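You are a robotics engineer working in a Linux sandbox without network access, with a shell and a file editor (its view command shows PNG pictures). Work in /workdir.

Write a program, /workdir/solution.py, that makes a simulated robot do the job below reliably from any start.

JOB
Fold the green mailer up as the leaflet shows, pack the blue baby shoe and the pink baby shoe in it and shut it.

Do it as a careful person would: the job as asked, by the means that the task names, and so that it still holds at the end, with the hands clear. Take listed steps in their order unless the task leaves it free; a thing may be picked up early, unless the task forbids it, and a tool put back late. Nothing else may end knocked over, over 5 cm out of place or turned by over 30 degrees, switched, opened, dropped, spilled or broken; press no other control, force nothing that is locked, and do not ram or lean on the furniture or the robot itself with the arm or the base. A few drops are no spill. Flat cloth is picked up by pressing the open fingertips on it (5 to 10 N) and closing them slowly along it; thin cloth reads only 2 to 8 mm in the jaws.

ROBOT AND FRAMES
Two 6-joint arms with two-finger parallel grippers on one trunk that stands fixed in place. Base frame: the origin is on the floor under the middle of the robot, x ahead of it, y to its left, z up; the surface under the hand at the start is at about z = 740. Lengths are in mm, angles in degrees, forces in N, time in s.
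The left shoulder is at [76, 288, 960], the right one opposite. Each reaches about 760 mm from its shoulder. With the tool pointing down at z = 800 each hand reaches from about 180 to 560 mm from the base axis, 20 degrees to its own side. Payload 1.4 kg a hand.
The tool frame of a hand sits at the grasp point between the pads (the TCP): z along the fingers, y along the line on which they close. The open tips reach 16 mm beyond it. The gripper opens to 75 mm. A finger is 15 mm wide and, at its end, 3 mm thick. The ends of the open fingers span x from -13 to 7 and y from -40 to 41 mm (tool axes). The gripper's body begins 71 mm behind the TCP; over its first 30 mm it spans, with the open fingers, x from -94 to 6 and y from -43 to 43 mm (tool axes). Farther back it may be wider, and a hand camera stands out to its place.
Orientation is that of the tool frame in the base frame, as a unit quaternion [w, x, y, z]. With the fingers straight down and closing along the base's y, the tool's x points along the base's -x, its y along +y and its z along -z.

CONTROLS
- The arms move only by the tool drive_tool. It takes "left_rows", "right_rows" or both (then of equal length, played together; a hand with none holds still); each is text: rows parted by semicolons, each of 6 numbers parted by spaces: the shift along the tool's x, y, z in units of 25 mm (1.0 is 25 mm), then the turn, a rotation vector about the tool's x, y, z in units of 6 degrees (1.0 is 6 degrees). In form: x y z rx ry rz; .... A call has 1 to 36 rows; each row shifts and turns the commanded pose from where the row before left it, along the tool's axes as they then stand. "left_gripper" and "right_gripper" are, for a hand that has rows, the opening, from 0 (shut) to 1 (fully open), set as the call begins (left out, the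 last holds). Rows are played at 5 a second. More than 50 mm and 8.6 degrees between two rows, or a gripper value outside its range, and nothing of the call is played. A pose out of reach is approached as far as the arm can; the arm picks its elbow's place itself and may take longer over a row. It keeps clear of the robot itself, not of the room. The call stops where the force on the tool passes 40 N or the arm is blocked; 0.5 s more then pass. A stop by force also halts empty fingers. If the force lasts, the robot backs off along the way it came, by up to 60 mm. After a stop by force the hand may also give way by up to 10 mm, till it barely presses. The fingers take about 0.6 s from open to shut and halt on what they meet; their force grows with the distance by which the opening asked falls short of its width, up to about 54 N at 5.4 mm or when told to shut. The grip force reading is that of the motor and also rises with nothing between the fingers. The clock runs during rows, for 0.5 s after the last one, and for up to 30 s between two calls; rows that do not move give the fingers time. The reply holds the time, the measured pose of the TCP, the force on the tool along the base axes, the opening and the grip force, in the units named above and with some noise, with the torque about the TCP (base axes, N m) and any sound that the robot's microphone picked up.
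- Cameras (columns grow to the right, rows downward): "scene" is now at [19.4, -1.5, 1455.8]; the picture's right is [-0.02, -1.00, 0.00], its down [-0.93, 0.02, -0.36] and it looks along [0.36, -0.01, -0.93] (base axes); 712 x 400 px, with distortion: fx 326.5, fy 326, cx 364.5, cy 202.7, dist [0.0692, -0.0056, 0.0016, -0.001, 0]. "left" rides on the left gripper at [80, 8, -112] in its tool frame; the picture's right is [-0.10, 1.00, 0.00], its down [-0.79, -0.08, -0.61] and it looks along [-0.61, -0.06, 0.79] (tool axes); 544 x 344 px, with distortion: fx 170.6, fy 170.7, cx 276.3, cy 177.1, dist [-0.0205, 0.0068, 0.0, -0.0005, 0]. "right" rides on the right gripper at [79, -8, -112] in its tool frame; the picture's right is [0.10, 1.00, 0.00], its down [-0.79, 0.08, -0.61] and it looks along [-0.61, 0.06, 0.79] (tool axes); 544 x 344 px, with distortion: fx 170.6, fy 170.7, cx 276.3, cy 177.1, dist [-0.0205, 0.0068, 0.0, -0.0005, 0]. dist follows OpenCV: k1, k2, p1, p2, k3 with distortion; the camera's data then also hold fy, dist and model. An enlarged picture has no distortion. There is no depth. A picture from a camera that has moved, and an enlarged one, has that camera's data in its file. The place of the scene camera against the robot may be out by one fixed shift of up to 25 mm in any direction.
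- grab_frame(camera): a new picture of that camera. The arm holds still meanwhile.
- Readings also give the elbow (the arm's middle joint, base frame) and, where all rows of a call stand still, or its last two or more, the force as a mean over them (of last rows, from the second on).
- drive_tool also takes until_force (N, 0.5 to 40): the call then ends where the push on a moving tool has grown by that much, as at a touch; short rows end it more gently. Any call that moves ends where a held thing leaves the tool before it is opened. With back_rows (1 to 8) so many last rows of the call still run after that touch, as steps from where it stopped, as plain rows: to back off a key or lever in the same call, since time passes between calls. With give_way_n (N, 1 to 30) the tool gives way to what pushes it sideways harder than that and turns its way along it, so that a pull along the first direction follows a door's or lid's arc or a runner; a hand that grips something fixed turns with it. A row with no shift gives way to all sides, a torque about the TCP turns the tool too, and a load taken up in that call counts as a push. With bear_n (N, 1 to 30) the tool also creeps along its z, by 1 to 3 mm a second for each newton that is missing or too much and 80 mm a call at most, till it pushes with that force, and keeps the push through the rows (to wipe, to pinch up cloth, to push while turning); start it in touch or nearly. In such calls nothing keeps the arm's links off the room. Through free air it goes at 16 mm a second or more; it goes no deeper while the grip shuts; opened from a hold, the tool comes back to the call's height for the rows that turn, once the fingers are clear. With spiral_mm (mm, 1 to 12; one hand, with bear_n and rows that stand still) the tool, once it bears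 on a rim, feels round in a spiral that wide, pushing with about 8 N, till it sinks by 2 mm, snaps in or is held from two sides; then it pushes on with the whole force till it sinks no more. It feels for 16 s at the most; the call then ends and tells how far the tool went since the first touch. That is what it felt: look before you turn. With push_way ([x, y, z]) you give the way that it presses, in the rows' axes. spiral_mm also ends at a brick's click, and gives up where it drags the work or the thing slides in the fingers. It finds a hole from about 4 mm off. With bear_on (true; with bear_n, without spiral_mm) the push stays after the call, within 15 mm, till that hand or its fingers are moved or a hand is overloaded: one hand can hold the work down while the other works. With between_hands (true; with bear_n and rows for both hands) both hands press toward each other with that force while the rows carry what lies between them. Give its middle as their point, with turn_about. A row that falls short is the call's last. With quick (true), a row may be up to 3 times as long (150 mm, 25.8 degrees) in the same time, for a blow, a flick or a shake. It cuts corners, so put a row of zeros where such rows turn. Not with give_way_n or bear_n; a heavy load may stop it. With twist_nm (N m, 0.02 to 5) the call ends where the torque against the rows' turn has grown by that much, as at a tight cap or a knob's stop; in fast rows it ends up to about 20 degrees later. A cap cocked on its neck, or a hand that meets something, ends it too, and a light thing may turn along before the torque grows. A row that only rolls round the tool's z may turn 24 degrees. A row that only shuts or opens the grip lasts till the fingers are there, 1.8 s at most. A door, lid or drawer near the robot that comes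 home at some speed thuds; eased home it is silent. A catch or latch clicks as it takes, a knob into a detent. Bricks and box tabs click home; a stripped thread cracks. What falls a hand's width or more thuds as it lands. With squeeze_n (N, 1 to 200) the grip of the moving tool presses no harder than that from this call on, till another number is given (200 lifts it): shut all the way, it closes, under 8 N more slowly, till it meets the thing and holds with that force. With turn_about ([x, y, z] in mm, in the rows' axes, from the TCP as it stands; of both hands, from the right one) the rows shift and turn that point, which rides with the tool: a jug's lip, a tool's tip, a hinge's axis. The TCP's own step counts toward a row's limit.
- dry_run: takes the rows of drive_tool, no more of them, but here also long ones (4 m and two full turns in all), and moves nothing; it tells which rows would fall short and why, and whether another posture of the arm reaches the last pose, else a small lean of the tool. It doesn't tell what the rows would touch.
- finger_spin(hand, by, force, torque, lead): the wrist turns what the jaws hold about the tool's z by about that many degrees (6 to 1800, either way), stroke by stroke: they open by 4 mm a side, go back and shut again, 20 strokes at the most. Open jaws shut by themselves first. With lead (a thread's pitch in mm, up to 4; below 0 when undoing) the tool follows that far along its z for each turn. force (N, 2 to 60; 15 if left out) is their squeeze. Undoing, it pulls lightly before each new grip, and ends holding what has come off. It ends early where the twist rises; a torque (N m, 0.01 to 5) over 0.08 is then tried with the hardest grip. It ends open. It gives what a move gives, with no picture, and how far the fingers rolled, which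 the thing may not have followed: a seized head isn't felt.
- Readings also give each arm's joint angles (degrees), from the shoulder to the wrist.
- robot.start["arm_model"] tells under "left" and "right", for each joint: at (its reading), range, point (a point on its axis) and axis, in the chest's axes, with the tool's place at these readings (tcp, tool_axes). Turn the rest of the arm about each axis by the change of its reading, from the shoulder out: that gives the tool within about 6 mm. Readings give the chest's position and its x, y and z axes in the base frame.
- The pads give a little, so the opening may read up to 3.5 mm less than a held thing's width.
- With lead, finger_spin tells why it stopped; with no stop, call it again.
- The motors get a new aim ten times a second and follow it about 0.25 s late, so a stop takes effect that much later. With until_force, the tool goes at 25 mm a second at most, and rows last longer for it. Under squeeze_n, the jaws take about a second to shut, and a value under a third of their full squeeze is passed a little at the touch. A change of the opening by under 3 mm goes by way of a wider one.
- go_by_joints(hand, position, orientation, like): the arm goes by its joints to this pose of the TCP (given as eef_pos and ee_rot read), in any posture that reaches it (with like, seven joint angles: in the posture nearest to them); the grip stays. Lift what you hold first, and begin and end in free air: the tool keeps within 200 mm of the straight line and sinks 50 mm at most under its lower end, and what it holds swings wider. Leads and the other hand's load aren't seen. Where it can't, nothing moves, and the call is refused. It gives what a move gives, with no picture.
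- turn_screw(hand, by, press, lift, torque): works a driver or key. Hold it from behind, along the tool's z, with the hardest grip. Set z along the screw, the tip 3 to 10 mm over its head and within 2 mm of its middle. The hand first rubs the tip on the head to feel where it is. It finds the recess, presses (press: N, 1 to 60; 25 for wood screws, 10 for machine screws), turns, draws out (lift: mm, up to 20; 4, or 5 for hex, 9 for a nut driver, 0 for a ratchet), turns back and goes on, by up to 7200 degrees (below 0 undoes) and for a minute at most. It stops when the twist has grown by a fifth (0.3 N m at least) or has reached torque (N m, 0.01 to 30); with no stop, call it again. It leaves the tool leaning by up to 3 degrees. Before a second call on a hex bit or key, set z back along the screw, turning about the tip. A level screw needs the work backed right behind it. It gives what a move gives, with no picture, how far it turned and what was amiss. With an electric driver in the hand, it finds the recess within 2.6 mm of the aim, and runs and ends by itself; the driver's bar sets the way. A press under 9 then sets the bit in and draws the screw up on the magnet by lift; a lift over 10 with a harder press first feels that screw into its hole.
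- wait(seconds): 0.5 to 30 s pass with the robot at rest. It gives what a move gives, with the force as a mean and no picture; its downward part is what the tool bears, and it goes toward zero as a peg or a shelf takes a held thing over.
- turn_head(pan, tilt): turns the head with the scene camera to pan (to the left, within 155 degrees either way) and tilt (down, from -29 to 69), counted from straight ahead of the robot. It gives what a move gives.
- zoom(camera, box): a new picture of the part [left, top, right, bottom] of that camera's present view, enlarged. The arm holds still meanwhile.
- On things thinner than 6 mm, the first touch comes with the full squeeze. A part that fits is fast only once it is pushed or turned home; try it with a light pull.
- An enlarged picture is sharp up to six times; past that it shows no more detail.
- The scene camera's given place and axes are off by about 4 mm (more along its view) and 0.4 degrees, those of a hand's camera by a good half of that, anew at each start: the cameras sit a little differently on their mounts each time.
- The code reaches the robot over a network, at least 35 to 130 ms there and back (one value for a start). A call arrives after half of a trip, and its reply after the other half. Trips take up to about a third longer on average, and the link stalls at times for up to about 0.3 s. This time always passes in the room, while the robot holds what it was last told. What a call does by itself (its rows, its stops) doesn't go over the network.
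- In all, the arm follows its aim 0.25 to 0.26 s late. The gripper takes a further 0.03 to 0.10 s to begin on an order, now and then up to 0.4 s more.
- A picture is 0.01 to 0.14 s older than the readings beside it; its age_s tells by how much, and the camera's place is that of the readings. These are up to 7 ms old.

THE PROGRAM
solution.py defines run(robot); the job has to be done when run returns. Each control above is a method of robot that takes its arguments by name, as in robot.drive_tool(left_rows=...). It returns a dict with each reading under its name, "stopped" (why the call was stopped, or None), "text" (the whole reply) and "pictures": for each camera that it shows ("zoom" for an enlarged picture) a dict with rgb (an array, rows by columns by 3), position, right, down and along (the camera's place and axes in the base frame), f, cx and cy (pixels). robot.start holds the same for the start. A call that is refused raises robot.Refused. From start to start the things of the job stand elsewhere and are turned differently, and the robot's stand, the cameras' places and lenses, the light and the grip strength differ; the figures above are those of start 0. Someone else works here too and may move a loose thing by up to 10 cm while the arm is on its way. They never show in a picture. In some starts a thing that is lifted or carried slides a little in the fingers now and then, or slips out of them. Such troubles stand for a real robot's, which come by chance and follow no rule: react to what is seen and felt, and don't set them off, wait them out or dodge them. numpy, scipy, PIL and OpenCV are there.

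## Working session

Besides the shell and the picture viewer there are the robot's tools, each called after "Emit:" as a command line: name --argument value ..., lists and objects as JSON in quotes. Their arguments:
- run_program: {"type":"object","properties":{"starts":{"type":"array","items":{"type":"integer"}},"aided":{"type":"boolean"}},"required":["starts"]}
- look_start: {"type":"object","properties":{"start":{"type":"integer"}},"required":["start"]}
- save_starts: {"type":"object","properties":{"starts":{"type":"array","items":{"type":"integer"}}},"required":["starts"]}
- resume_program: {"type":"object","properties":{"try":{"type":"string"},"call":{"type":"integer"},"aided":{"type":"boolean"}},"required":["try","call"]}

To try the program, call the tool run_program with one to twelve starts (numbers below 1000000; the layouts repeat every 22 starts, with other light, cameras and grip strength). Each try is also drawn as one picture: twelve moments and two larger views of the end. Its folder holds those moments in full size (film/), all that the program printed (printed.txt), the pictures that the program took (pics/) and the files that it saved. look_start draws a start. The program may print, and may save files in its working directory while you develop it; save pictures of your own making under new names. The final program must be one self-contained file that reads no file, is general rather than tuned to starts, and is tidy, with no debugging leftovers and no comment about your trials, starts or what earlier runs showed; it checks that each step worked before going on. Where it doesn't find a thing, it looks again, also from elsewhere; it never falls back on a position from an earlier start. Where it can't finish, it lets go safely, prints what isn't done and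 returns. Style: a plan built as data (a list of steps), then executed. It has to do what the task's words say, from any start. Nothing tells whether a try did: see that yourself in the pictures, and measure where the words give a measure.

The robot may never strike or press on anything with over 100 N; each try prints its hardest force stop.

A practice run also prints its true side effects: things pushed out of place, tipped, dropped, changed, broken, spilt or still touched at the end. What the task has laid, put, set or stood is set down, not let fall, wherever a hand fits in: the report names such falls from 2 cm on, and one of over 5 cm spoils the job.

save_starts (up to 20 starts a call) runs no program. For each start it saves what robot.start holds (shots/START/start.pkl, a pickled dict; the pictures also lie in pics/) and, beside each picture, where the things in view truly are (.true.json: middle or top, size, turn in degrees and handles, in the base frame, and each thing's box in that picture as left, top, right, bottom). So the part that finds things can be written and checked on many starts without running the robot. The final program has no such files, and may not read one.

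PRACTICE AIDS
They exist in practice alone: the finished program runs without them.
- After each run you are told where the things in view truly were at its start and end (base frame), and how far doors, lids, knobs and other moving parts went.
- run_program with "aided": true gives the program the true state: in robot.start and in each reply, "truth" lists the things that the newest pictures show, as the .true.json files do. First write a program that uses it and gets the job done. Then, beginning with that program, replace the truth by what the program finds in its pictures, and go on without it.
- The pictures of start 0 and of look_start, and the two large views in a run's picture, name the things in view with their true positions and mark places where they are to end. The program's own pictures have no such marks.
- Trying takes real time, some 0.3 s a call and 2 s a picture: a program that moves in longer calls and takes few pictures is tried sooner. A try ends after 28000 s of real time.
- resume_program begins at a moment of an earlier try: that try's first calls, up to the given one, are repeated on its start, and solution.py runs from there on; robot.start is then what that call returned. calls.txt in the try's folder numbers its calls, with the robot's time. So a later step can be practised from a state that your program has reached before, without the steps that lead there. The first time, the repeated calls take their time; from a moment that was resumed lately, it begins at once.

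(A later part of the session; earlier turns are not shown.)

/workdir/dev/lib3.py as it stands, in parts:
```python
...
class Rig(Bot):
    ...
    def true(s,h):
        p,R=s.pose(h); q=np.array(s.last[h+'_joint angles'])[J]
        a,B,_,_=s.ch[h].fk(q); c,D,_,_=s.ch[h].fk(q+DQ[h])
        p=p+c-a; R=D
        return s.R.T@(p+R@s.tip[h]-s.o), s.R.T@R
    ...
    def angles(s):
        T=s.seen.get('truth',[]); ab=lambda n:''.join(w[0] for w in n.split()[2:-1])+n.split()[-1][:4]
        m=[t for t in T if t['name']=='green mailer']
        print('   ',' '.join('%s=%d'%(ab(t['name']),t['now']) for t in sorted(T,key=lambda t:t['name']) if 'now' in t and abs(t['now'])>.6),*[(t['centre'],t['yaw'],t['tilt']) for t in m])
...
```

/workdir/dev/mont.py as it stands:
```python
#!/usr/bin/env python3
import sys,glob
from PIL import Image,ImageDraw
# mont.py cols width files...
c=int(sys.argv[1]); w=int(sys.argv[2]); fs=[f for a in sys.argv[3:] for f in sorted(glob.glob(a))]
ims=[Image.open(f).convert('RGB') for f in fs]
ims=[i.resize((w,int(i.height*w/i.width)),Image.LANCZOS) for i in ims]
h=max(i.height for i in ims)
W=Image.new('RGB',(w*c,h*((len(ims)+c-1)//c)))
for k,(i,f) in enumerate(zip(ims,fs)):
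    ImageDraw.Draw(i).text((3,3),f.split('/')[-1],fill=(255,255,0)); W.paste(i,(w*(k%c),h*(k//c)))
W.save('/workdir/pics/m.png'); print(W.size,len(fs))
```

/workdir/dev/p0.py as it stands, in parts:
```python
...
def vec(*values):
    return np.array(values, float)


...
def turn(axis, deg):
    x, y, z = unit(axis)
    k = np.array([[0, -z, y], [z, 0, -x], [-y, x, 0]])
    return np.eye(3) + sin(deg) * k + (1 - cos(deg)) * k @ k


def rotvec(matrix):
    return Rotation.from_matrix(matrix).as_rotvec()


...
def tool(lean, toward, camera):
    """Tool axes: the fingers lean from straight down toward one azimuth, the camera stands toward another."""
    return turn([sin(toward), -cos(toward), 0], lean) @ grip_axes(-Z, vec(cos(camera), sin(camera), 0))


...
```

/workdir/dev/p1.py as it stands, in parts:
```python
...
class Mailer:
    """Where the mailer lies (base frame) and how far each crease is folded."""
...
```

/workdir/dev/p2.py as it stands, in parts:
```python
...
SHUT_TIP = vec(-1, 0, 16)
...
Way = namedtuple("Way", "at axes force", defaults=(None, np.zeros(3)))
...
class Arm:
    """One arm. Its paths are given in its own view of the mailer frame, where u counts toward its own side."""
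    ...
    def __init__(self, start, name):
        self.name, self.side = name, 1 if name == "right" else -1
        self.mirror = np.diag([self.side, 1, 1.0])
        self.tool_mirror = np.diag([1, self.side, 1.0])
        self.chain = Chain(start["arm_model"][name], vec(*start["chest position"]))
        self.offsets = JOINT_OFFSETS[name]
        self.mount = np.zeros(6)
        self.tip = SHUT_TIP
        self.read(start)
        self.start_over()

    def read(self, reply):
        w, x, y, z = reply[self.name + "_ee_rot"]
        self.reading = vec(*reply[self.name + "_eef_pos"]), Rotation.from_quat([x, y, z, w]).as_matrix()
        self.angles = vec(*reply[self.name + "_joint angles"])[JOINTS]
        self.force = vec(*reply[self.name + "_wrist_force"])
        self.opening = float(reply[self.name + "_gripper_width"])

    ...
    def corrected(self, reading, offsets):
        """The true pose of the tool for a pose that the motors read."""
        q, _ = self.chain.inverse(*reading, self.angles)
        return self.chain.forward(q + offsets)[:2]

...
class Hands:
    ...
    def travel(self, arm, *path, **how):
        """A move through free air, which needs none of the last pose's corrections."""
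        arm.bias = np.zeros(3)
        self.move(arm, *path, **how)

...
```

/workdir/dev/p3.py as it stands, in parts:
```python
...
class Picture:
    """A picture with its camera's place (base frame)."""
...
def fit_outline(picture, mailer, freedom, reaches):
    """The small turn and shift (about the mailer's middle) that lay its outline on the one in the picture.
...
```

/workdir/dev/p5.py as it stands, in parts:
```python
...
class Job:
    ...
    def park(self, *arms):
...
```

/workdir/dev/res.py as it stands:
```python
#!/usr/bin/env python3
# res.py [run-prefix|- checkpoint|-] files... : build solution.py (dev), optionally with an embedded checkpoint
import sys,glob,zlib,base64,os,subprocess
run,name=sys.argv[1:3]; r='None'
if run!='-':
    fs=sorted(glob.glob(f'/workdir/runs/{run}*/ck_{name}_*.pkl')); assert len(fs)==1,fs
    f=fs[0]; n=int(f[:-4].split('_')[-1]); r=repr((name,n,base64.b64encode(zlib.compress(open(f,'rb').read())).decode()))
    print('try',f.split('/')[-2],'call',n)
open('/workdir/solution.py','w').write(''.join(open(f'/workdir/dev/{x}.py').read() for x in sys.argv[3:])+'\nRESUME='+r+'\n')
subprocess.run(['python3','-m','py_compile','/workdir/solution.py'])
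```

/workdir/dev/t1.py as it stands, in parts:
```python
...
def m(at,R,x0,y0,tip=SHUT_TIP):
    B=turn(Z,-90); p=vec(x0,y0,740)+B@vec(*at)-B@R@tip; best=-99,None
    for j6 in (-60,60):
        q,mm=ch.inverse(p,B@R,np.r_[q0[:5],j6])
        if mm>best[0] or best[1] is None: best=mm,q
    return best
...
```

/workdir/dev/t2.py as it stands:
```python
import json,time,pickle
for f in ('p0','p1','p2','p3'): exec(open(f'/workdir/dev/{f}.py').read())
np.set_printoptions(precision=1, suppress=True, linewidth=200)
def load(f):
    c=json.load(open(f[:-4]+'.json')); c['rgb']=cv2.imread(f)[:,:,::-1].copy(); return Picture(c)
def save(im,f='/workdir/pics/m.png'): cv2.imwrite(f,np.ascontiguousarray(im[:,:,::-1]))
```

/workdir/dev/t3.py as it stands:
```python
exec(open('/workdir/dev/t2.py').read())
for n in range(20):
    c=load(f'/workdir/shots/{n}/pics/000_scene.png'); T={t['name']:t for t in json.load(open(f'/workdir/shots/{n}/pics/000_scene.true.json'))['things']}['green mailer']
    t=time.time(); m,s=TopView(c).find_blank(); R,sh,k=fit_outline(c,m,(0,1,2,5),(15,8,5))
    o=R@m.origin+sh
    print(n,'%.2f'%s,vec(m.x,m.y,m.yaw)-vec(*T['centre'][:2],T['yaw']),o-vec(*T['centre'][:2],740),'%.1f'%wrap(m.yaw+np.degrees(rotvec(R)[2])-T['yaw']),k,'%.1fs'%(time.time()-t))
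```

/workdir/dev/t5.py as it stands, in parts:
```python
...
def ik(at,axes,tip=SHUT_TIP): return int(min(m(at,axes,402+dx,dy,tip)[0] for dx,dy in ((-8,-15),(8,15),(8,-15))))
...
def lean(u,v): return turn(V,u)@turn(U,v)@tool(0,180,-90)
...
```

View /workdir/pics/m.png

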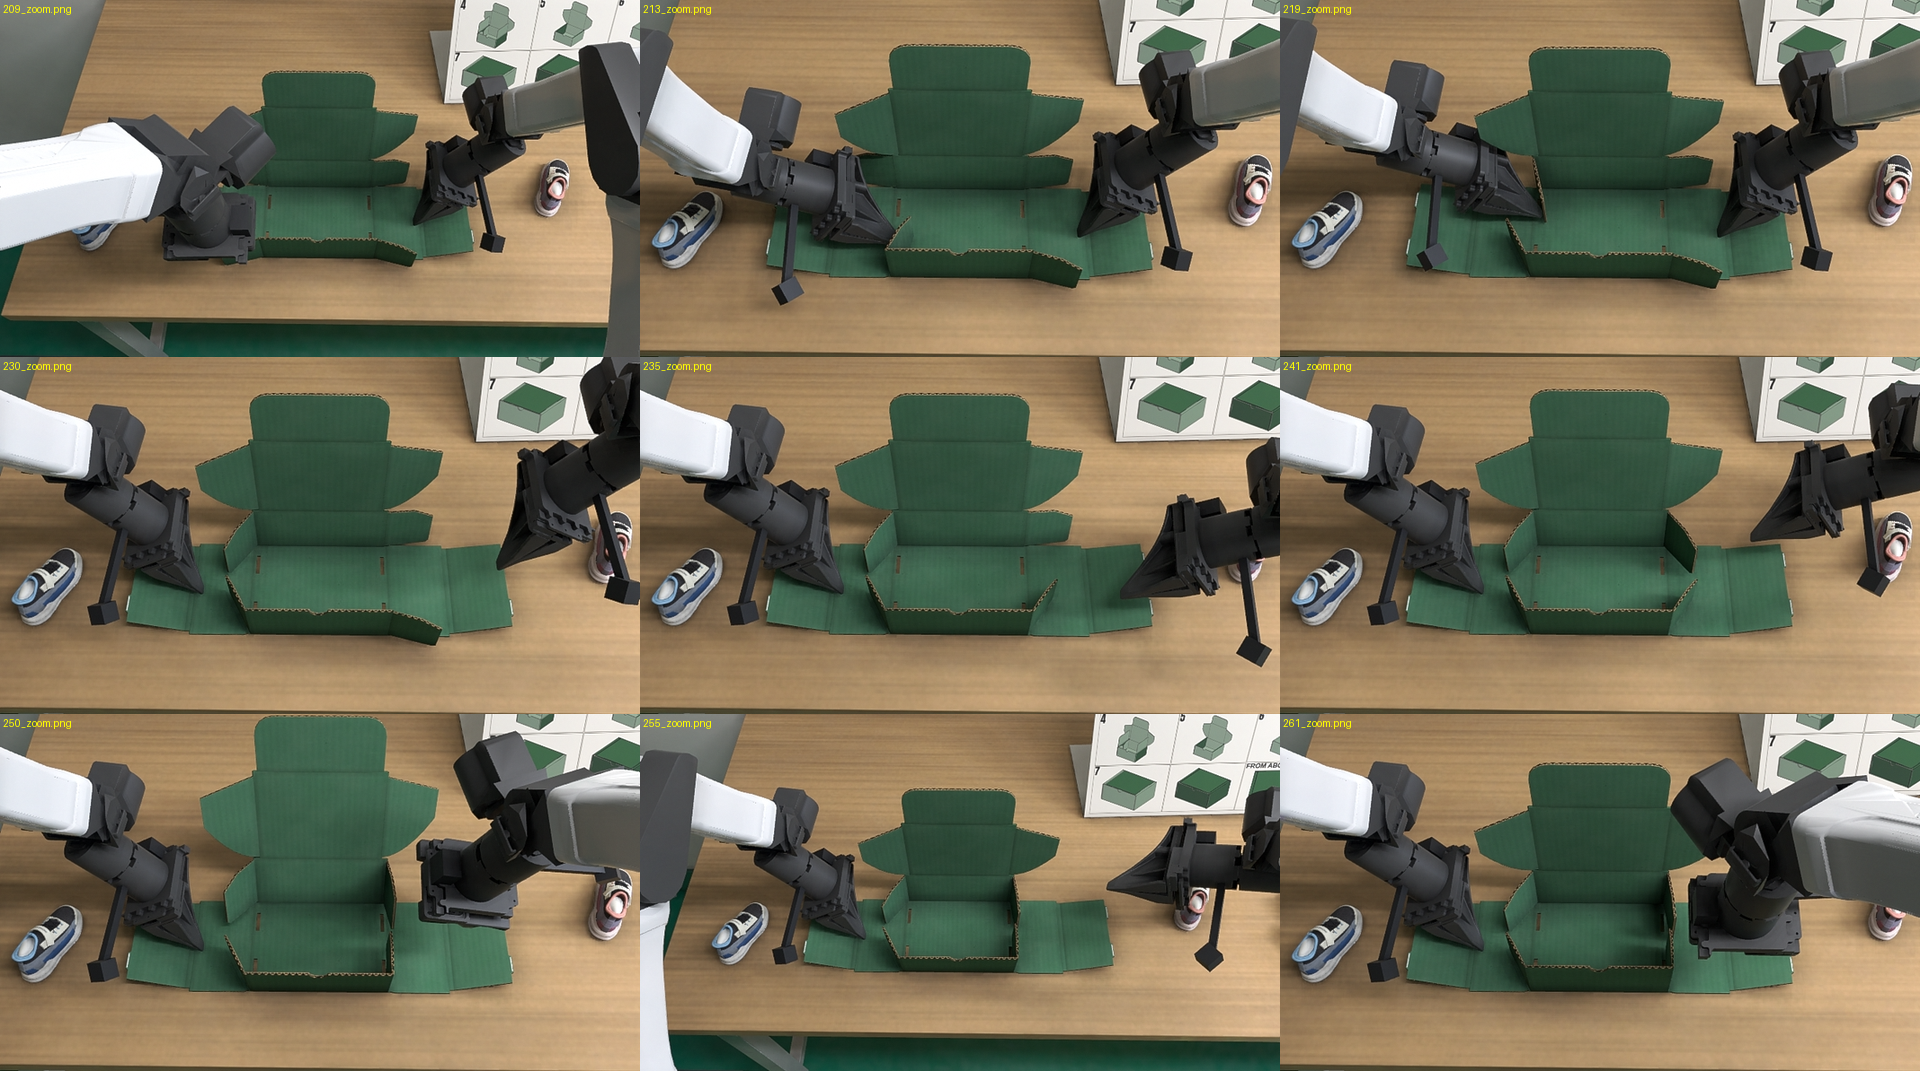

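```bash
cd /workdir; python3 dev/t3.py; cat shots/3/pics/000_scene.json; cat shots/3/pics/000_left.json; grep -l "left\.png\|_left" -r runs/*/calls.txt | head; ls runs/*/pics | grep -c left; for r in runs/00[1-9]* runs/01[0-2]*; do echo $r $(ls $r/pics | wc -l); done
```

```text
0 0.86 [ 5.  1. -2.] [ 3.4 -2.9  1. ] -0.2 239 1.3s
1 0.84 [-1.  2.  1.] [ 3.2  2.1 -9.7] 0.0 256 1.3s
2 0.89 [-23.   1.   1.] [-18.6   2.1  -7.6] 0.3 287 1.4s
3 0.81 [-4.  3. -1.] [ 1.1  3.2 -6.9] -0.1 193 1.3s
4 0.86 [-2. -9.  2.] [-1.7 -6.7 -5.6] 0.0 223 1.5s
5 0.80 [ 7. 11.  1.] [ 5.6 10.5 -3.3] 0.4 222 1.5s
6 0.90 [ 5.  6. -1.] [-0.9  6.6 -0.8] 0.6 273 1.5s
7 0.90 [ 9.  1. -2.] [11.8 -0.9 -5.3] -0.2 296 1.7s
8 0.94 [11. 11.  0.] [8.5 8.9 1.7] 0.7 307 1.9s
9 0.92 [-8. -8.  2.] [-14.2  -8.8   9.1] 0.8 286 1.6s
10 0.78 [10. -1.  0.] [11.3 -0.4 -0.7] -0.1 209 1.7s
11 0.93 [ 6.  1. -2.] [6.3 5.5 6. ] -0.0 254 1.6s
12 0.91 [-2.  1.  0.] [-0.4  2.6 -1.3] -0.2 244 1.5s
13 0.87 [-14.   0.   0.] [ -9.   -1.  -11.4] 0.1 221 1.5s
14 0.68 [2. 8. 1.] [-5.   6.1  5.6] 0.1 216 1.5s
15 0.90 [-15.  -4.  -2.] [-9.7 -4.6 -6.1] -0.5 289 1.5s
16 0.83 [ 3. -5.  2.] [-0.4 -1.9  5.5] 0.6 204 1.4s
17 0.96 [ 6.  8. -1.] [4.2 9.7 2.9] -0.3 256 1.5s
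18 0.89 [ 8. -6. -2.] [11.8 -6.8 -7.8] -0.3 282 1.5s
19 0.92 [-3. 16.  0.] [-4.2 14.7  2.7] 0.5 251 1.5s
{"position": [31.6, 3.0, 1465.0], "right": [0.0386, -0.9993, 0.0], "down": [-0.8768, -0.0339, -0.4796], "along": [0.4792, 0.0185, -0.8775], "f": 298.7, "cx": 364.5, "cy": 202.7, "fy": 298.3, "dist": [0.0692, -0.0056, 0.0016, -0.001, 0], "model": "radial", "age_s": 0.027}{"position": [239.4, 107.3, 1064.8], "right": [0.108, 0.9941, -0.0133], "down": [0.7853, -0.0771, 0.6144], "along": [0.6096, -0.0767, -0.789], "f": 170.6, "cx": 276.3, "cy": 177.1, "fy": 170.7, "dist": [-0.0205, 0.0068, 0.0, -0.0005, 0], "model": "radial", "age_s": 0.041}60
runs/002_start0 10
runs/003_start0 32
runs/004_start12 26
runs/005_start12 36
runs/006_start12 54
runs/006_start34 54
runs/007_start12 16
runs/008_start12 18
runs/009_start12 28
runs/010_start12 30
runs/010_start34 30
runs/010_start56 30
runs/011_start12 12
runs/012_start12 26
```

```bash
cd /workdir; cat > dev/t6.py <<'E'
exec(open('/workdir/dev/t2.py').read())
for hand in ('left','right'):
  for n in range(20):
    S=pickle.load(open(f'/workdir/shots/{n}/start.pkl','rb')); arm=Arm(S,hand)
    T={t['name']:t for t in json.load(open(f'/workdir/shots/{n}/pics/000_scene.true.json'))['things']}['green mailer']
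    c=Picture(S['pictures'][hand]); m=Mailer(*T['centre'][:2],T['yaw'])
    p,R=arm.reading; p2,R2=arm.corrected(arm.reading,arm.offsets)
    c.eye=p2+R2@R.T@(c.eye-p); c.axes=R2@R.T@c.axes
    try: Rr,sh,k=fit_outline(c,m,range(6),(20,12,8,5))
    except Exception as e: continue
    if k<110: continue
    tip=p2+R2@SHUT_TIP
    print(hand,n,k,'rot(tool)',np.degrees(R2.T@rotvec(Rr.T)),'tip',R2.T@(Rr.T@(tip-sh)-tip),'eye',R2.T@(Rr.T@(c.eye-sh)-c.eye),arm.angles.round())
E
python3 dev/t6.py
```

```text
left 0 225 rot(tool) [ 1.   1.4 -0.4] tip [-1.2  1.9 -1.6] eye [-4.3  3.5 -3.5] [35. 23. 83. 74. 90. 35.]
left 1 231 rot(tool) [ 5.2 -2.3 -3.7] tip [ 4.3 -9.9 -0.8] eye [10.1 -3.9  3.6] [  8.   3. 108.  69.  90.   7.]
left 2 211 rot(tool) [-2.5 -5.  -0.8] tip [-0.4  7.   5. ] eye [10.5  0.3 12.2] [-54.  23.  82.  74.  90. -54.]
left 3 240 rot(tool) [ 2.5 -2.2 -1.6] tip [ 2.5 -6.2 -4. ] eye [ 7.7 -2.9 -0.4] [34. 20. 87. 72. 90. 33.]
left 4 236 rot(tool) [ 4.3  0.9 -8.3] tip [-0.7 -8.  -0.1] eye [ -1.7 -10.1  -0.9] [31. 16. 85. 79. 90. 30.]
left 5 249 rot(tool) [ 2.  -1.6 -2.4] tip [-1.7 -2.6  4.9] eye [ 2.2 -1.7  7.5] [ 13.   9. 101.  70.  90.  12.]
left 6 259 rot(tool) [ 0.6 -0.6 -0.1] tip [-2.8 -3.   2.3] eye [-1.5 -1.9  3.2] [18. 16. 93. 71. 90. 17.]
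left 7 270 rot(tool) [ 1.8 -1.8  0.5] tip [-3.2 -6.7  4.4] eye [ 0.7 -2.   7.3] [ -5.   8. 102.  70.  90.  -6.]
left 9 227 rot(tool) [1.2 0.9 1.4] tip [ 4.  -2.  -2.2] eye [ 1.6  2.7 -3.3] [13.  8. 91. 80. 90. 12.]
left 10 271 rot(tool) [ 2.8  0.1 -4.5] tip [ 2.2 -6.2  0.3] eye [ 2.5 -6.2  0.4] [40.  9. 89. 82. 90. 40.]
left 11 225 rot(tool) [ 0.3 -4.3 -0.6] tip [-1.5 -6.6 -0.8] eye [ 7.8 -6.8  5.5] [-22.   7. 104.  70.  90. -21.]
left 12 242 rot(tool) [ 0.3 -0.1 -0. ] tip [-1.  -0.9  0.6] eye [-0.7 -0.4  0.8] [31. 16. 81. 82. 90. 31.]
left 13 243 rot(tool) [ 2.   0.9 -0.2] tip [ 1.5 -4.3  2.4] eye [-0.5 -0.1  1.5] [14. 11. 93. 76. 90. 14.]
left 14 262 rot(tool) [ 5.3 -3.2 -4.7] tip [  2.7 -22.6   1.9] eye [ 10.6 -17.8   7.5] [46. 22. 78. 80. 90. 46.]
left 16 240 rot(tool) [ 3.8 -3.6 -2.1] tip [ -2.  -13.7   0.8] eye [ 6.2 -8.6  6.9] [32. 18. 81. 80. 90. 32.]
left 17 175 rot(tool) [ 3.7 -3.6 -0.9] tip [-7.5 -8.9  3.3] eye [ 0.6 -2.1  9.3] [-39.   5.  98.  78.  90. -39.]
left 18 265 rot(tool) [ 3.7 -0.5 -3.6] tip [ 0.4 -7.2  0.7] eye [ 2.  -4.2  1.9] [ 1. 16. 93. 71. 90.  1.]
right 0 198 rot(tool) [-3.   0.3 -0. ] tip [-0.2 12.4  2.6] eye [-0.8  5.7  2.8] [-48.  24.  82.  74.  90. -47.]
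right 1 178 rot(tool) [-0.8  1.9 -1. ] tip [ 4.5  6.7 -1. ] eye [ 0.1  3.4 -3.4] [-22.  26.  80.  74.  90. -22.]
right 3 210 rot(tool) [ 0.3  0.3 -2.2] tip [ 0.5  1.3 -2.3] eye [-0.6 -1.  -2.9] [28. 11. 88. 81. 90. 28.]
right 4 221 rot(tool) [ 3.1  2.3 -4.4] tip [ 0.2 -4.8 -2.1] eye [-5.5 -3.7 -5.6] [30. 14. 83. 82. 90. 29.]
right 5 254 rot(tool) [ 2.7  2.1 -0.7] tip [-5.  -8.1  0.4] eye [-9.9 -3.  -2.8] [45. 18. 90. 72. 90. 44.]
right 6 202 rot(tool) [-1.3  0.8 -3.3] tip [1.6 9.6 5.7] eye [-0.9  2.1  4.9] [-27.   6. 105.  70.  90. -27.]
right 7 194 rot(tool) [-1.2 -0.1 -5.6] tip [-3.3  2.1 -2.6] eye [-4.2 -8.5 -2.1] [-17.   7. 104.  70.  90. -17.]
right 8 153 rot(tool) [-1.   0.3 -4.6] tip [6.9 2.3 0.2] eye [ 5.3 -6.5  0.1] [-26.  25.  80.  74.  90. -26.]
right 10 260 rot(tool) [-1.   0.4 -4.3] tip [-2.8  2.4 -4.5] eye [-4.6 -6.  -4.9] [19. 17. 91. 72. 90. 18.]
right 11 261 rot(tool) [-1.2  0.4 -1. ] tip [-1.9 -2.3 -3.4] eye [-3.  -6.4 -3.8] [ 9. 16. 92. 71. 90.  9.]
right 12 242 rot(tool) [-0.1 -0.3  0.2] tip [ 2.   3.  -2.4] eye [ 2.7  3.1 -2. ] [26.  8. 92. 80. 90. 26.]
right 13 181 rot(tool) [ 0.4 -1.1 -4.7] tip [ 6.2 -0.2 -8.6] eye [ 7.7 -6.  -7.1] [-22.   7. 104.  70.  90. -21.]
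right 15 278 rot(tool) [ 0.6  1.4 -4.2] tip [ 0.2 -4.5 -4.8] eye [-3.8 -8.7 -6.9] [10.  6. 90. 84. 90. 10.]
right 16 211 rot(tool) [-2.9 -1.9 -2.2] tip [ 7.4  4.3 -5.4] eye [11.2 -5.4 -1.9] [20. 19. 89. 72. 90. 19.]
right 17 181 rot(tool) [-1.8 -0.6 -2.2] tip [1.3 3.4 2.1] eye [ 2.3 -3.6  3.4] [-28.   6. 105.  70.  90. -28.]
right 18 150 rot(tool) [-0.9 -1.7 -3. ] tip [-4.5  0.1  2. ] eye [-1.3 -6.3  4.6] [-24.  26.  80.  74.  90. -24.]
right 19 244 rot(tool) [-1.   2.5  1.9] tip [ 5.8  2.1 -0.1] eye [ 0.4  2.3 -3.3] [33. 20. 87. 72. 90. 33.]
```

```bash
cd /workdir/dev; cat geo.py; cat > t7.py <<'E'
exec(open('/workdir/dev/t5.py').read())
VIEWS=[((120,0,150),tool(0,0,-90)),((150,-20,130),tool(35,180,-90)),((170,20,130),tool(58,170,-100)),((90,-10,140),lean(10,33)),((120,0,150),tool(10,90,0)),
((90,-10,180),turn(U,40)@turn(V,20)@tool(0,90,0)),((150,20,140),tool(45,170,-20)),((60,20,170),tool(15,150,-150)),((110,130,130),tool(25,110,-90)),((140,-90,170),tool(10,-90,-50))]
for at,T in VIEWS: print(at,ik(at,T),m(at,T,402,0,SHUT_TIP))
import json
print({json.load(open(f'/workdir/shots/{n}/pics/000_scene.true.json'))['things'][0]['centre'][2] for n in range(20)})
print(json.load(open(f'/workdir/shots/3/pics/000_scene.true.json'))['things'][:4])
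E
python3 t7.py
```

```text
from scipy.spatial import ConvexHull
def boxp(x0,x1,y0,y1,z0,z1): return np.array([[x,y,z] for x in (x0,x1) for y in (y0,y1) for z in (z0,z1)],float)
def cyl(c,r,z0,z1,n=10): return np.array([[c[0]+r*np.cos(a),c[1]+r*np.sin(a),z] for a in np.arange(n)*2*np.pi/n for z in (z0,z1)])
def hand_parts(w,h):
    P={}
    for s,n in ((1,'f+'),(-1,'f-')):
        prof=[(16,-7,5,2.5),(-8,-28,6,8),(-56,-70,6,27),(-68,-78,6,27)]
        for k,(a,b) in enumerate(zip(prof,prof[1:])):
            P[n+str(k)]=np.array([[x,s*(w/2+y),z] for z,x0,x1,t in (a,b) for x in (x0,x1) for y in (0,t)],float)
    P['body']=boxp(-94,6,-max(43,w/2+27),max(43,w/2+27),-80,-68)
    P['body2']=boxp(-88,0,-43,43,-101,-80)
    P['motor']=cyl((-44,0),30,-185,-101)
    y=8 if h=='left' else -8
    Rc=rot([0,1,0],-37.7)
    P['cam']=boxp(-14,14,-14,14,-26,2)@Rc.T+A(80,y,-112)
    P['stalk']=np.r_[boxp(-16,-15,-4,4,-137,-127),boxp(80,81,y-4,y+4,-127,-117)]
    return P
def edges(pts):
    H=ConvexHull(pts,qhull_options='QJ'); E=set()
    for i,(s,nb) in enumerate(zip(H.simplices,H.neighbors)):
        for k in range(3):
            if H.equations[i,:3]@H.equations[nb[k],:3]<0.999: E.add(tuple(sorted(np.delete(s,k))))
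    return E
(120, 0, 150) 15 (np.float64(18.13581260485536), array([25.1, 35.8, 74.3, 69.9, 90. , 25.1]))
(150, -20, 130) 38 (np.float64(41.56643285682891), array([  7.1,  25.2, 103.4,  46.4,  55.3,   8.7]))
(170, 20, 130) 30 (np.float64(30.42458158807166), array([ -4.5,  32.1, 106.5,  32.6,  32.4,  10.4]))
(90, -10, 140) 50 (np.float64(53.80164730216147), array([ 33.7,   7.5, 121.2,  18.5, 100.5,  33.6]))
(120, 0, 150) 31 (np.float64(33.432771924895945), array([ 35.7,  23.8,  93.5,  54.6,  95.8, -54.7]))
(90, -10, 180) 39 (np.float64(42.732384701020464), array([ 41.5,  -3.3, 132.3,   7.7,  98.3, -59.1]))
(150, 20, 140) 45 (np.float64(45.8322664423984), array([  8.3,  18.3, 109.2,  35.1,  47.8, -54.9]))
(60, 20, 170) 31 (np.float64(32.759005007710485), array([24.3, 25. , 89.4, 53.3, 81.3, 85.2]))
(110, 130, 130) 44 (np.float64(46.837841567513244), array([20.3, 39.7, 74.2, 41.2, 90.1, 20.3]))
(140, -90, 170) 11 (np.float64(12.9733591385166), array([30.7, 24.7, 88.9, 75. , 84.9, -9.7]))
{741.0}
[{'name': 'green mailer', 'centre': [488.0, -71.0, 741.0], 'size': [176.0, 128.0, 3.0], 'yaw': 53.0, 'tilt': 0, 'foot_top_z': [740.0, 743.0], 'box': [358, 157, 427, 220]}, {'name': 'blue baby shoe', 'centre': [442.0, 264.0, 768.0], 'size': [111.0, 46.0, 55.0], 'yaw': -112.0, 'tilt': 0, 'foot_top_z': [740.0, 795.0], 'box': [256, 178, 295, 205]}, {'name': 'green mailer inside', 'top': [484.0, -68.0, 743.0], 'size': [132.0, 101.0], 'yaw': 53.0}, {'name': 'pink baby shoe', 'centre': [348.0, -352.0, 768.0], 'size': [111.0, 46.0, 55.0], 'yaw': -164.0, 'tilt': 0, 'foot_top_z': [740.0, 795.0], 'box': [491, 210, 522, 254]}]
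```

```bash
cd /workdir/dev; sed -i 's/^JOINT_OFFSETS = .*$//; s/self.offsets = JOINT_OFFSETS\[name\]/self.offsets = np.zeros(6)/' p2.py; cat > e_cal.py <<'E'
def lean(u,v): return turn(V,u)@turn(U,v)@tool(0,180,-90)
VIEWS=[((120,0,150),tool(0,0,-90)),((150,-20,130),tool(35,180,-90)),((170,20,130),tool(58,170,-100)),((80,100,150),tool(22,110,-90)),((90,-10,140),lean(10,33)),((60,20,170),tool(15,150,-150)),
((140,-80,170),tool(6,-90,-50)),((120,0,150),tool(10,90,0)),((90,-10,180),turn(U,40)@turn(V,20)@tool(0,90,0)),((150,20,140),tool(45,170,-20)),((120,0,150),tool(0,0,-90))]
def experiment(job,at):
    h=job.hands; h.frame=Mailer(402,0,-90); job.robot.turn_head(pan=0,tilt=60); job.park()
    D={'scene':job.robot.grab_frame(camera='scene')['pictures']['scene'],'zoom':job.robot.zoom(camera='scene',box=[150,40,570,340])['pictures']['zoom'],'start':{k:v for k,v in job.robot.start.items() if k!='pictures'},'views':[]}
    try:
      for arm in h.both:
        for at,T in VIEWS:
            h.travel(arm,Way(vec(*at),T),opening=75,pace=40,rest=2)
            r=job.robot.zoom(camera=arm.name,box=[40,0,504,293]); D['views'].append((arm.name,arm.reading,arm.angles,r['pictures']['zoom'],list(r)))
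        job.park(arm)
    finally: pickle.dump(D,open('cal.pkl','wb'))
E
./res.py - - p0 p1 p2 p3 p5 d0 e_cal
```

```text
(no output)
```

Emit:
run_program --starts '[1,4,14,17]'

```text
start 1: the program ran to its end; ended at 70 s after 50 calls; force stops 0; side effects: none; picture: runs/061_start1/film.png
truly, at the start (base frame, mm): green mailer middle [433.0, 162.0, 741.0], turned -117.0 degrees; blue baby shoe middle [353.0, 404.0, 768.0], turned -23.0 degrees; green mailer inside top [436.0, 160.0, 743.0], turned -117.0 degrees; pink baby shoe middle [440.0, -321.0, 768.0], turned -150.0 degrees; yellow duster middle [405.0, -500.0, 757.0]; green mailer front wall middle [343.0, 207.0, 741.0], turned to 0.0 degrees (shut 90.0, open 0.0); green mailer left front ear middle [396.0, 308.0, 741.0], turned to -0.0 degrees (shut 90.0, open 0.0); green mailer right front ear middle [293.0, 105.0, 741.0], turned to -0.0 degrees (shut 90.0, open 0.0); green mailer left outer wall middle [489.0, 273.0, 741.0], turned to 0.0 degrees (shut 90.0, open 0.0); green mailer left wall top middle [507.0, 309.0, 741.0], turned to 0.0 degrees (shut 90.0, open 0.0); green mailer right outer wall middle [377.0, 50.0, 741.0], turned to 0.0 degrees (shut 90.0, open 0.0); green mailer left inner wall middle [525.0, 344.0, 741.0], turned to 0.0 degrees (shut 90.0, open 0.0); green mailer right wall top middle [359.0, 15.0, 741.0], turned to 0.0 degrees (shut 90.0, open 0.0); green mailer back wall middle [523.0, 117.0, 741.0], turned to -0.0 degrees (shut 90.0, open 0.0); green mailer left back ear middle [573.0, 219.0, 741.0], turned to 0.0 degrees (shut 90.0, open 0.0); green mailer right inner wall middle [341.0, -20.0, 741.0], turned to 0.0 degrees (shut 90.0, open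 0.0)
truly, at the end (base frame, mm): green mailer middle [433.0, 162.0, 741.0], turned -117.0 degrees; blue baby shoe middle [353.0, 404.0, 768.0], turned -23.0 degrees; green mailer inside top [436.0, 160.0, 743.0], turned -117.0 degrees; pink baby shoe middle [440.0, -321.0, 768.0], turned -150.0 degrees; yellow duster middle [405.0, -500.0, 757.0]; green mailer left front ear middle [396.0, 308.0, 741.0], turned to -0.0 degrees (shut 90.0, open 0.0); green mailer front wall middle [343.0, 207.0, 741.0], turned to 0.0 degrees (shut 90.0, open 0.0); green mailer left wall top middle [507.0, 309.0, 741.0], turned to 0.0 degrees (shut 90.0, open 0.0); green mailer left outer wall middle [489.0, 273.0, 741.0], turned to 0.0 degrees (shut 90.0, open 0.0); green mailer left inner wall middle [525.0, 344.0, 741.0], turned to 0.0 degrees (shut 90.0, open 0.0); green mailer right front ear middle [293.0, 105.0, 741.0], turned to -0.0 degrees (shut 90.0, open 0.0); green mailer left back ear middle [573.0, 219.0, 741.0], turned to 0.0 degrees (shut 90.0, open 0.0); green mailer right outer wall middle [377.0, 50.0, 741.0], turned to 0.0 degrees (shut 90.0, open 0.0); green mailer back wall middle [523.0, 117.0, 741.0], turned to -0.0 degrees (shut 90.0, open 0.0); green mailer right inner wall middle [341.0, -20.0, 741.0], turned to 0.0 degrees (shut 90.0, open 0.0); leaflet middle [725.0, -421.0, 873.0], turned -111.0 degrees
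truly, parts that move: green mailer front wall turns from 90 (shut) to 0 (open) degrees: 0 at the start, 0 to 0 on the way, 0 at the end; green mailer left front ear turns from 90 (shut) to 0 (open) degrees: -0 at the start, -0 to -0 on the way, -0 at the end; green mailer right front ear turns from 90 (shut) to 0 (open) degrees: -0 at the start, -0 to -0 on the way, -0 at the end; green mailer left outer wall turns from 90 (shut) to 0 (open) degrees: 0 at the start, 0 to 0 on the way, 0 at the end; green mailer left wall top turns from 90 (shut) to 0 (open) degrees: 0 at the start, 0 to 0 on the way, 0 at the end; green mailer right outer wall turns from 90 (shut) to 0 (open) degrees: 0 at the start, 0 to 0 on the way, 0 at the end; green mailer left inner wall turns from 90 (shut) to 0 (open) degrees: 0 at the start, 0 to 0 on the way, 0 at the end; green mailer right wall top turns from 90 (shut) to 0 (open) degrees: 0 at the start, 0 to 0 on the way, 0 at the end

start 4: the program ran to its end; ended at 71 s after 50 calls; force stops 0; side effects: none; picture: runs/061_start4/film.png
truly, at the start (base frame, mm): green mailer middle [342.0, -59.0, 741.0], turned -54.0 degrees; blue baby shoe middle [545.0, 338.0, 768.0], turned 73.0 degrees; green mailer inside top [346.0, -57.0, 743.0], turned -54.0 degrees; pink baby shoe middle [312.0, -331.0, 768.0], turned -64.0 degrees; green mailer left back ear middle [355.0, 91.0, 741.0], turned to 0.0 degrees (shut 90.0, open 0.0); green mailer left wall top middle [245.0, 74.0, 741.0], turned to 0.0 degrees (shut 90.0, open 0.0); green mailer left inner wall middle [222.0, 105.0, 741.0], turned to 0.0 degrees (shut 90.0, open 0.0); green mailer left outer wall middle [269.0, 41.0, 741.0], turned to 0.0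 degrees (shut 90.0, open 0.0); green mailer front wall middle [262.0, -119.0, 741.0], turned to 0.0 degrees (shut 90.0, open 0.0); green mailer right front ear middle [329.0, -210.0, 741.0], turned to -0.0 degrees (shut 90.0, open 0.0); green mailer left lid wing middle [442.0, 143.0, 741.0], turned to 0.0 degrees (shut 90.0, open 0.0); green mailer right outer wall middle [416.0, -160.0, 741.0], turned to -0.0 degrees (shut 90.0, open 0.0); green mailer back wall middle [424.0, 0.0, 741.0], turned to -0.0 degrees (shut 90.0, open 0.0); green mailer right wall top middle [440.0, -193.0, 741.0], turned to 0.0 degrees (shut 90.0, open 0.0); green mailer left front ear middle [195.0, -26.0, 741.0], turned to -0.0 degrees (shut 90.0, open 0.0); green mailer right inner wall middle [463.0, -224.0, 741.0], turned to 0.0 degrees (shut 90.0, open 0.0)
truly, at the end (base frame, mm): green mailer middle [342.0, -59.0, 741.0], turned -54.0 degrees; blue baby shoe middle [545.0, 338.0, 768.0], turned 73.0 degrees; green mailer inside top [346.0, -57.0, 743.0], turned -54.0 degrees; pink baby shoe middle [312.0, -331.0, 768.0], turned -64.0 degrees; yellow duster middle [355.0, -550.0, 757.0]; green mailer right front ear middle [329.0, -210.0, 741.0], turned to -0.0 degrees (shut 90.0, open 0.0); green mailer right inner wall middle [463.0, -224.0, 741.0], turned to 0.0 degrees (shut 90.0, open 0.0); green mailer right wall top middle [440.0, -193.0, 741.0], turned to 0.0 degrees (shut 90.0, open 0.0); green mailer right outer wall middle [416.0, -160.0, 741.0], turned to -0.0 degrees (shut 90.0, open 0.0); green mailer front wall middle [262.0, -119.0, 741.0], turned to 0.0 degrees (shut 90.0, open 0.0); leaflet middle [639.0, -423.0, 873.0], turned -83.0 degrees; green mailer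 left lid wing middle [442.0, 143.0, 741.0], turned to 0.0 degrees (shut 90.0, open 0.0); green mailer left inner wall middle [222.0, 105.0, 741.0], turned to 0.0 degrees (shut 90.0, open 0.0); green mailer left back ear middle [355.0, 91.0, 741.0], turned to 0.0 degrees (shut 90.0, open 0.0); green mailer left wall top middle [245.0, 74.0, 741.0], turned to 0.0 degrees (shut 90.0, open 0.0); green mailer right back ear middle [490.0, -93.0, 741.0], turned to 0.0 degrees (shut 90.0, open 0.0)
truly, parts that move: green mailer left back ear turns from 90 (shut) to 0 (open) degrees: 0 at the start, 0 to 0 on the way, 0 at the end; green mailer left wall top turns from 90 (shut) to 0 (open) degrees: 0 at the start, 0 to 0 on the way, 0 at the end; green mailer left inner wall turns from 90 (shut) to 0 (open) degrees: 0 at the start, 0 to 0 on the way, 0 at the end; green mailer left outer wall turns from 90 (shut) to 0 (open) degrees: 0 at the start, 0 to 0 on the way, 0 at the end; green mailer front wall turns from 90 (shut) to 0 (open) degrees: 0 at the start, 0 to 0 on the way, 0 at the end; green mailer right front ear turns from 90 (shut) to 0 (open) degrees: -0 at the start, -0 to -0 on the way, -0 at the end; green mailer left lid wing turns from 90 (shut) to 0 (open) degrees: 0 at the start, 0 to 0 on the way, 0 at the end; green mailer right outer wall turns from 90 (shut) to 0 (open) degrees: -0 at the start, -0 to -0 on the way, -0 at the end

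start 14: the program ran to its end; ended at 69 s after 50 calls; force stops 0; side effects: none; picture: runs/061_start14/film.png
truly, at the start (base frame, mm): green mailer middle [502.0, -160.0, 741.0], turned 19.0 degrees; blue baby shoe middle [343.0, 278.0, 768.0], turned -44.0 degrees; green mailer inside top [500.0, -156.0, 743.0], turned 19.0 degrees; pink baby shoe middle [305.0, -538.0, 768.0], turned -23.0 degrees; yellow duster middle [355.0, -700.0, 757.0]; green mailer left lid wing middle [337.0, -6.0, 741.0], turned to 0.0 degrees (shut 90.0, open 0.0); green mailer left back ear middle [362.0, -104.0, 741.0], turned to 0.0 degrees (shut 90.0, open 0.0); green mailer lid middle [436.0, 28.0, 741.0], turned to -0.0 degrees (shut 90.0, open 0.0); green mailer tuck flap middle [405.0, 118.0, 741.0], turned to -0.0 degrees (shut 90.0, open 0.0); green mailer back wall middle [469.0, -65.0, 741.0], turned to -0.0 degrees (shut 90.0, open 0.0); green mailer left wall top middle [346.0, -214.0, 741.0], turned to 0.0 degrees (shut 90.0, open 0.0); green mailer left inner wall middle [309.0, -227.0, 741.0], turned to 0.0 degrees (shut 90.0, open 0.0); green mailer left outer wall middle [384.0, -201.0, 741.0], turned to 0.0 degrees (shut 90.0, open 0.0); green mailer right lid wing middle [535.0, 63.0, 741.0], turned to 0.0 degrees (shut 90.0, open 0.0); green mailer right back ear middle [577.0, -29.0, 741.0], turned to 0.0 degrees (shut 90.0, open 0.0); green mailer left front ear middle [427.0, -291.0, 741.0], turned to -0.0 degrees (shut 90.0, open 0.0)
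truly, at the end (base frame, mm): green mailer middle [502.0, -160.0, 741.0], turned 19.0 degrees; blue baby shoe middle [343.0, 278.0, 768.0], turned -44.0 degrees; green mailer inside top [500.0, -156.0, 743.0], turned 19.0 degrees; pink baby shoe middle [305.0, -538.0, 768.0], turned -23.0 degrees; green mailer left front ear middle [427.0, -291.0, 741.0], turned to -0.0 degrees (shut 90.0, open 0.0); green mailer left inner wall middle [309.0, -227.0, 741.0], turned to 0.0 degrees (shut 90.0, open 0.0); green mailer left wall top middle [346.0, -214.0, 741.0], turned to 0.0 degrees (shut 90.0, open 0.0); green mailer left outer wall middle [384.0, -201.0, 741.0], turned to 0.0 degrees (shut 90.0, open 0.0); green mailer front wall middle [534.0, -255.0, 741.0], turned to 0.0 degrees (shut 90.0, open 0.0); yellow duster middle [355.0, -700.0, 757.0]; green mailer left back ear middle [362.0, -104.0, 741.0], turned to 0.0 degrees (shut 90.0, open 0.0); green mailer tuck flap middle [405.0, 118.0, 741.0], turned to -0.0 degrees (shut 90.0, open 0.0); leaflet middle [655.0, -570.0, 873.0], turned -75.0 degrees; green mailer back wall middle [469.0, -65.0, 741.0], turned to -0.0 degrees (shut 90.0, open 0.0); green mailer right front ear middle [642.0, -216.0, 741.0], turned to -0.0 degrees (shut 90.0, open 0.0)
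truly, parts that move: green mailer left lid wing turns from 90 (shut) to 0 (open) degrees: 0 at the start, 0 to 0 on the way, 0 at the end; green mailer left back ear turns from 90 (shut) to 0 (open) degrees: 0 at the start, 0 to 0 on the way, 0 at the end; green mailer lid turns from 90 (shut) to 0 (open) degrees: -0 at the start, -0 to -0 on the way, -0 at the end; green mailer tuck flap turns from 90 (shut) to 0 (open) degrees: -0 at the start, -0 to -0 on the way, -0 at the end; green mailer back wall turns from 90 (shut) to 0 (open) degrees: -0 at the start, -0 to -0 on the way, -0 at the end; green mailer left wall top turns from 90 (shut) to 0 (open) degrees: 0 at the start, 0 to 0 on the way, 0 at the end; green mailer left inner wall turns from 90 (shut) to 0 (open) degrees: 0 at the start, 0 to 0 on the way, 0 at the end; green mailer left outer wall turns from 90 (shut) to 0 (open) degrees: 0 at the start, 0 to 0 on the way, 0 at the end

start 17: the program ran to its end; ended at 67 s after 50 calls; force stops 0; side effects: none; picture: runs/061_start17/film.png
truly, at the start (base frame, mm): green mailer middle [486.0, 44.0, 741.0], turned 129.0 degrees; blue baby shoe middle [528.0, 386.0, 768.0], turned -147.0 degrees; green mailer inside top [483.0, 41.0, 743.0], turned 129.0 degrees; pink baby shoe middle [592.0, -239.0, 768.0], turned 32.0 degrees; yellow duster middle [455.0, -500.0, 757.0]; green mailer tuck flap middle [257.0, -141.0, 741.0], turned to -0.0 degrees (shut 90.0, open 0.0); green mailer left lid wing middle [397.0, -163.0, 741.0], turned to 0.0 degrees (shut 90.0, open 0.0); green mailer right inner wall middle [358.0, 203.0, 741.0], turned to 0.0 degrees (shut 90.0, open 0.0); green mailer right wall top middle [383.0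, 172.0, 741.0], turned to 0.0 degrees (shut 90.0, open 0.0); green mailer lid middle [331.0, -82.0, 741.0], turned to -0.0 degrees (shut 90.0, open 0.0); green mailer left back ear middle [481.0, -107.0, 741.0], turned to 0.0 degrees (shut 90.0, open 0.0); green mailer right outer wall middle [408.0, 141.0, 741.0], turned to 0.0 degrees (shut 90.0, open 0.0)
truly, at the end (base frame, mm): green mailer middle [486.0, 44.0, 741.0], turned 129.0 degrees; blue baby shoe middle [528.0, 386.0, 768.0], turned -147.0 degrees; green mailer inside top [483.0, 41.0, 743.0], turned 129.0 degrees; pink baby shoe middle [592.0, -239.0, 768.0], turned 32.0 degrees; yellow duster middle [455.0, -500.0, 757.0]; green mailer right inner wall middle [358.0, 203.0, 741.0], turned to 0.0 degrees (shut 90.0, open 0.0); green mailer right wall top middle [383.0, 172.0, 741.0], turned to 0.0 degrees (shut 90.0, open 0.0); green mailer left lid wing middle [397.0, -163.0, 741.0], turned to 0.0 degrees (shut 90.0, open 0.0); green mailer tuck flap middle [257.0, -141.0, 741.0], turned to -0.0 degrees (shut 90.0, open 0.0); green mailer right outer wall middle [408.0, 141.0, 741.0], turned to 0.0 degrees (shut 90.0, open 0.0); green mailer right front ear middle [492.0, 195.0, 741.0], turned to -0.0 degrees (shut 90.0, open 0.0); green mailer lid middle [331.0, -82.0, 741.0], turned to -0.0 degrees (shut 90.0, open 0.0); green mailer right back ear middle [338.0, 70.0, 741.0], turned to 0.0 degrees (shut 90.0, open 0.0); green mailer left back ear middle [481.0, -107.0, 741.0], turned to 0.0 degrees (shut 90.0, open 0.0)
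truly, parts that move: green mailer tuck flap turns from 90 (shut) to 0 (open) degrees: -0 at the start, -0 to -0 on the way, -0 at the end; green mailer left lid wing turns from 90 (shut) to 0 (open) degrees: 0 at the start, 0 to 0 on the way, 0 at the end; green mailer right inner wall turns from 90 (shut) to 0 (open) degrees: 0 at the start, 0 to 0 on the way, 0 at the end; green mailer right wall top turns from 90 (shut) to 0 (open) degrees: 0 at the start, 0 to 0 on the way, 0 at the end; green mailer lid turns from 90 (shut) to 0 (open) degrees: -0 at the start, -0 to -0 on the way, -0 at the end; green mailer left back ear turns from 90 (shut) to 0 (open) degrees: 0 at the start, 0 to 0 on the way, 0 at the end; green mailer right outer wall turns from 90 (shut) to 0 (open) degrees: 0 at the start, 0 to 0 on the way, 0 at the end; green mailer right front ear turns from 90 (shut) to 0 (open) degrees: -0 at the start, -0 to -0 on the way, -0 at the end
```

```bash
cd /workdir; dev/mont.py 6 320 runs/061_start4/pics/*.png; python3 - <<'E'
import pickle
D=pickle.load(open('/workdir/runs/061_start4/cal.pkl','rb')); print(D['views'][0][4]); print({k:(v if k!='rgb' else v.shape) for k,v in D['views'][0][3].items()}); print({k:(v if k!='rgb' else v.shape) for k,v in D['zoom'].items()})
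E
```

```text
(1920, 1015) 27
['stopped', 'text', '1.16 times; it has an f, cx and cy of its own', 'pictures']
{'position': array([ 318.8,  127.8, 1017.8]), 'right': array([ 0.1029,  0.9947, -0.0044]), 'down': array([ 0.7841, -0.0784,  0.6156]), 'along': array([ 0.6121, -0.0668, -0.788 ]), 'f': 197.2, 'cx': 276.3, 'cy': 208.1, 'age_s': 0.042, 'rgb': (346, 544, 3)}
{'position': array([ 3.3600e+01, -1.0000e-01,  1.4668e+03]), 'right': array([-7.e-04, -1.e+00,  0.e+00]), 'down': array([-8.665e-01,  6.000e-04, -4.992e-01]), 'along': array([ 4.992e-01, -4.000e-04, -8.665e-01]), 'f': 344.5, 'cx': 360.7, 'cy': 215.4, 'age_s': 0.04, 'rgb': (398, 712, 3)}
```

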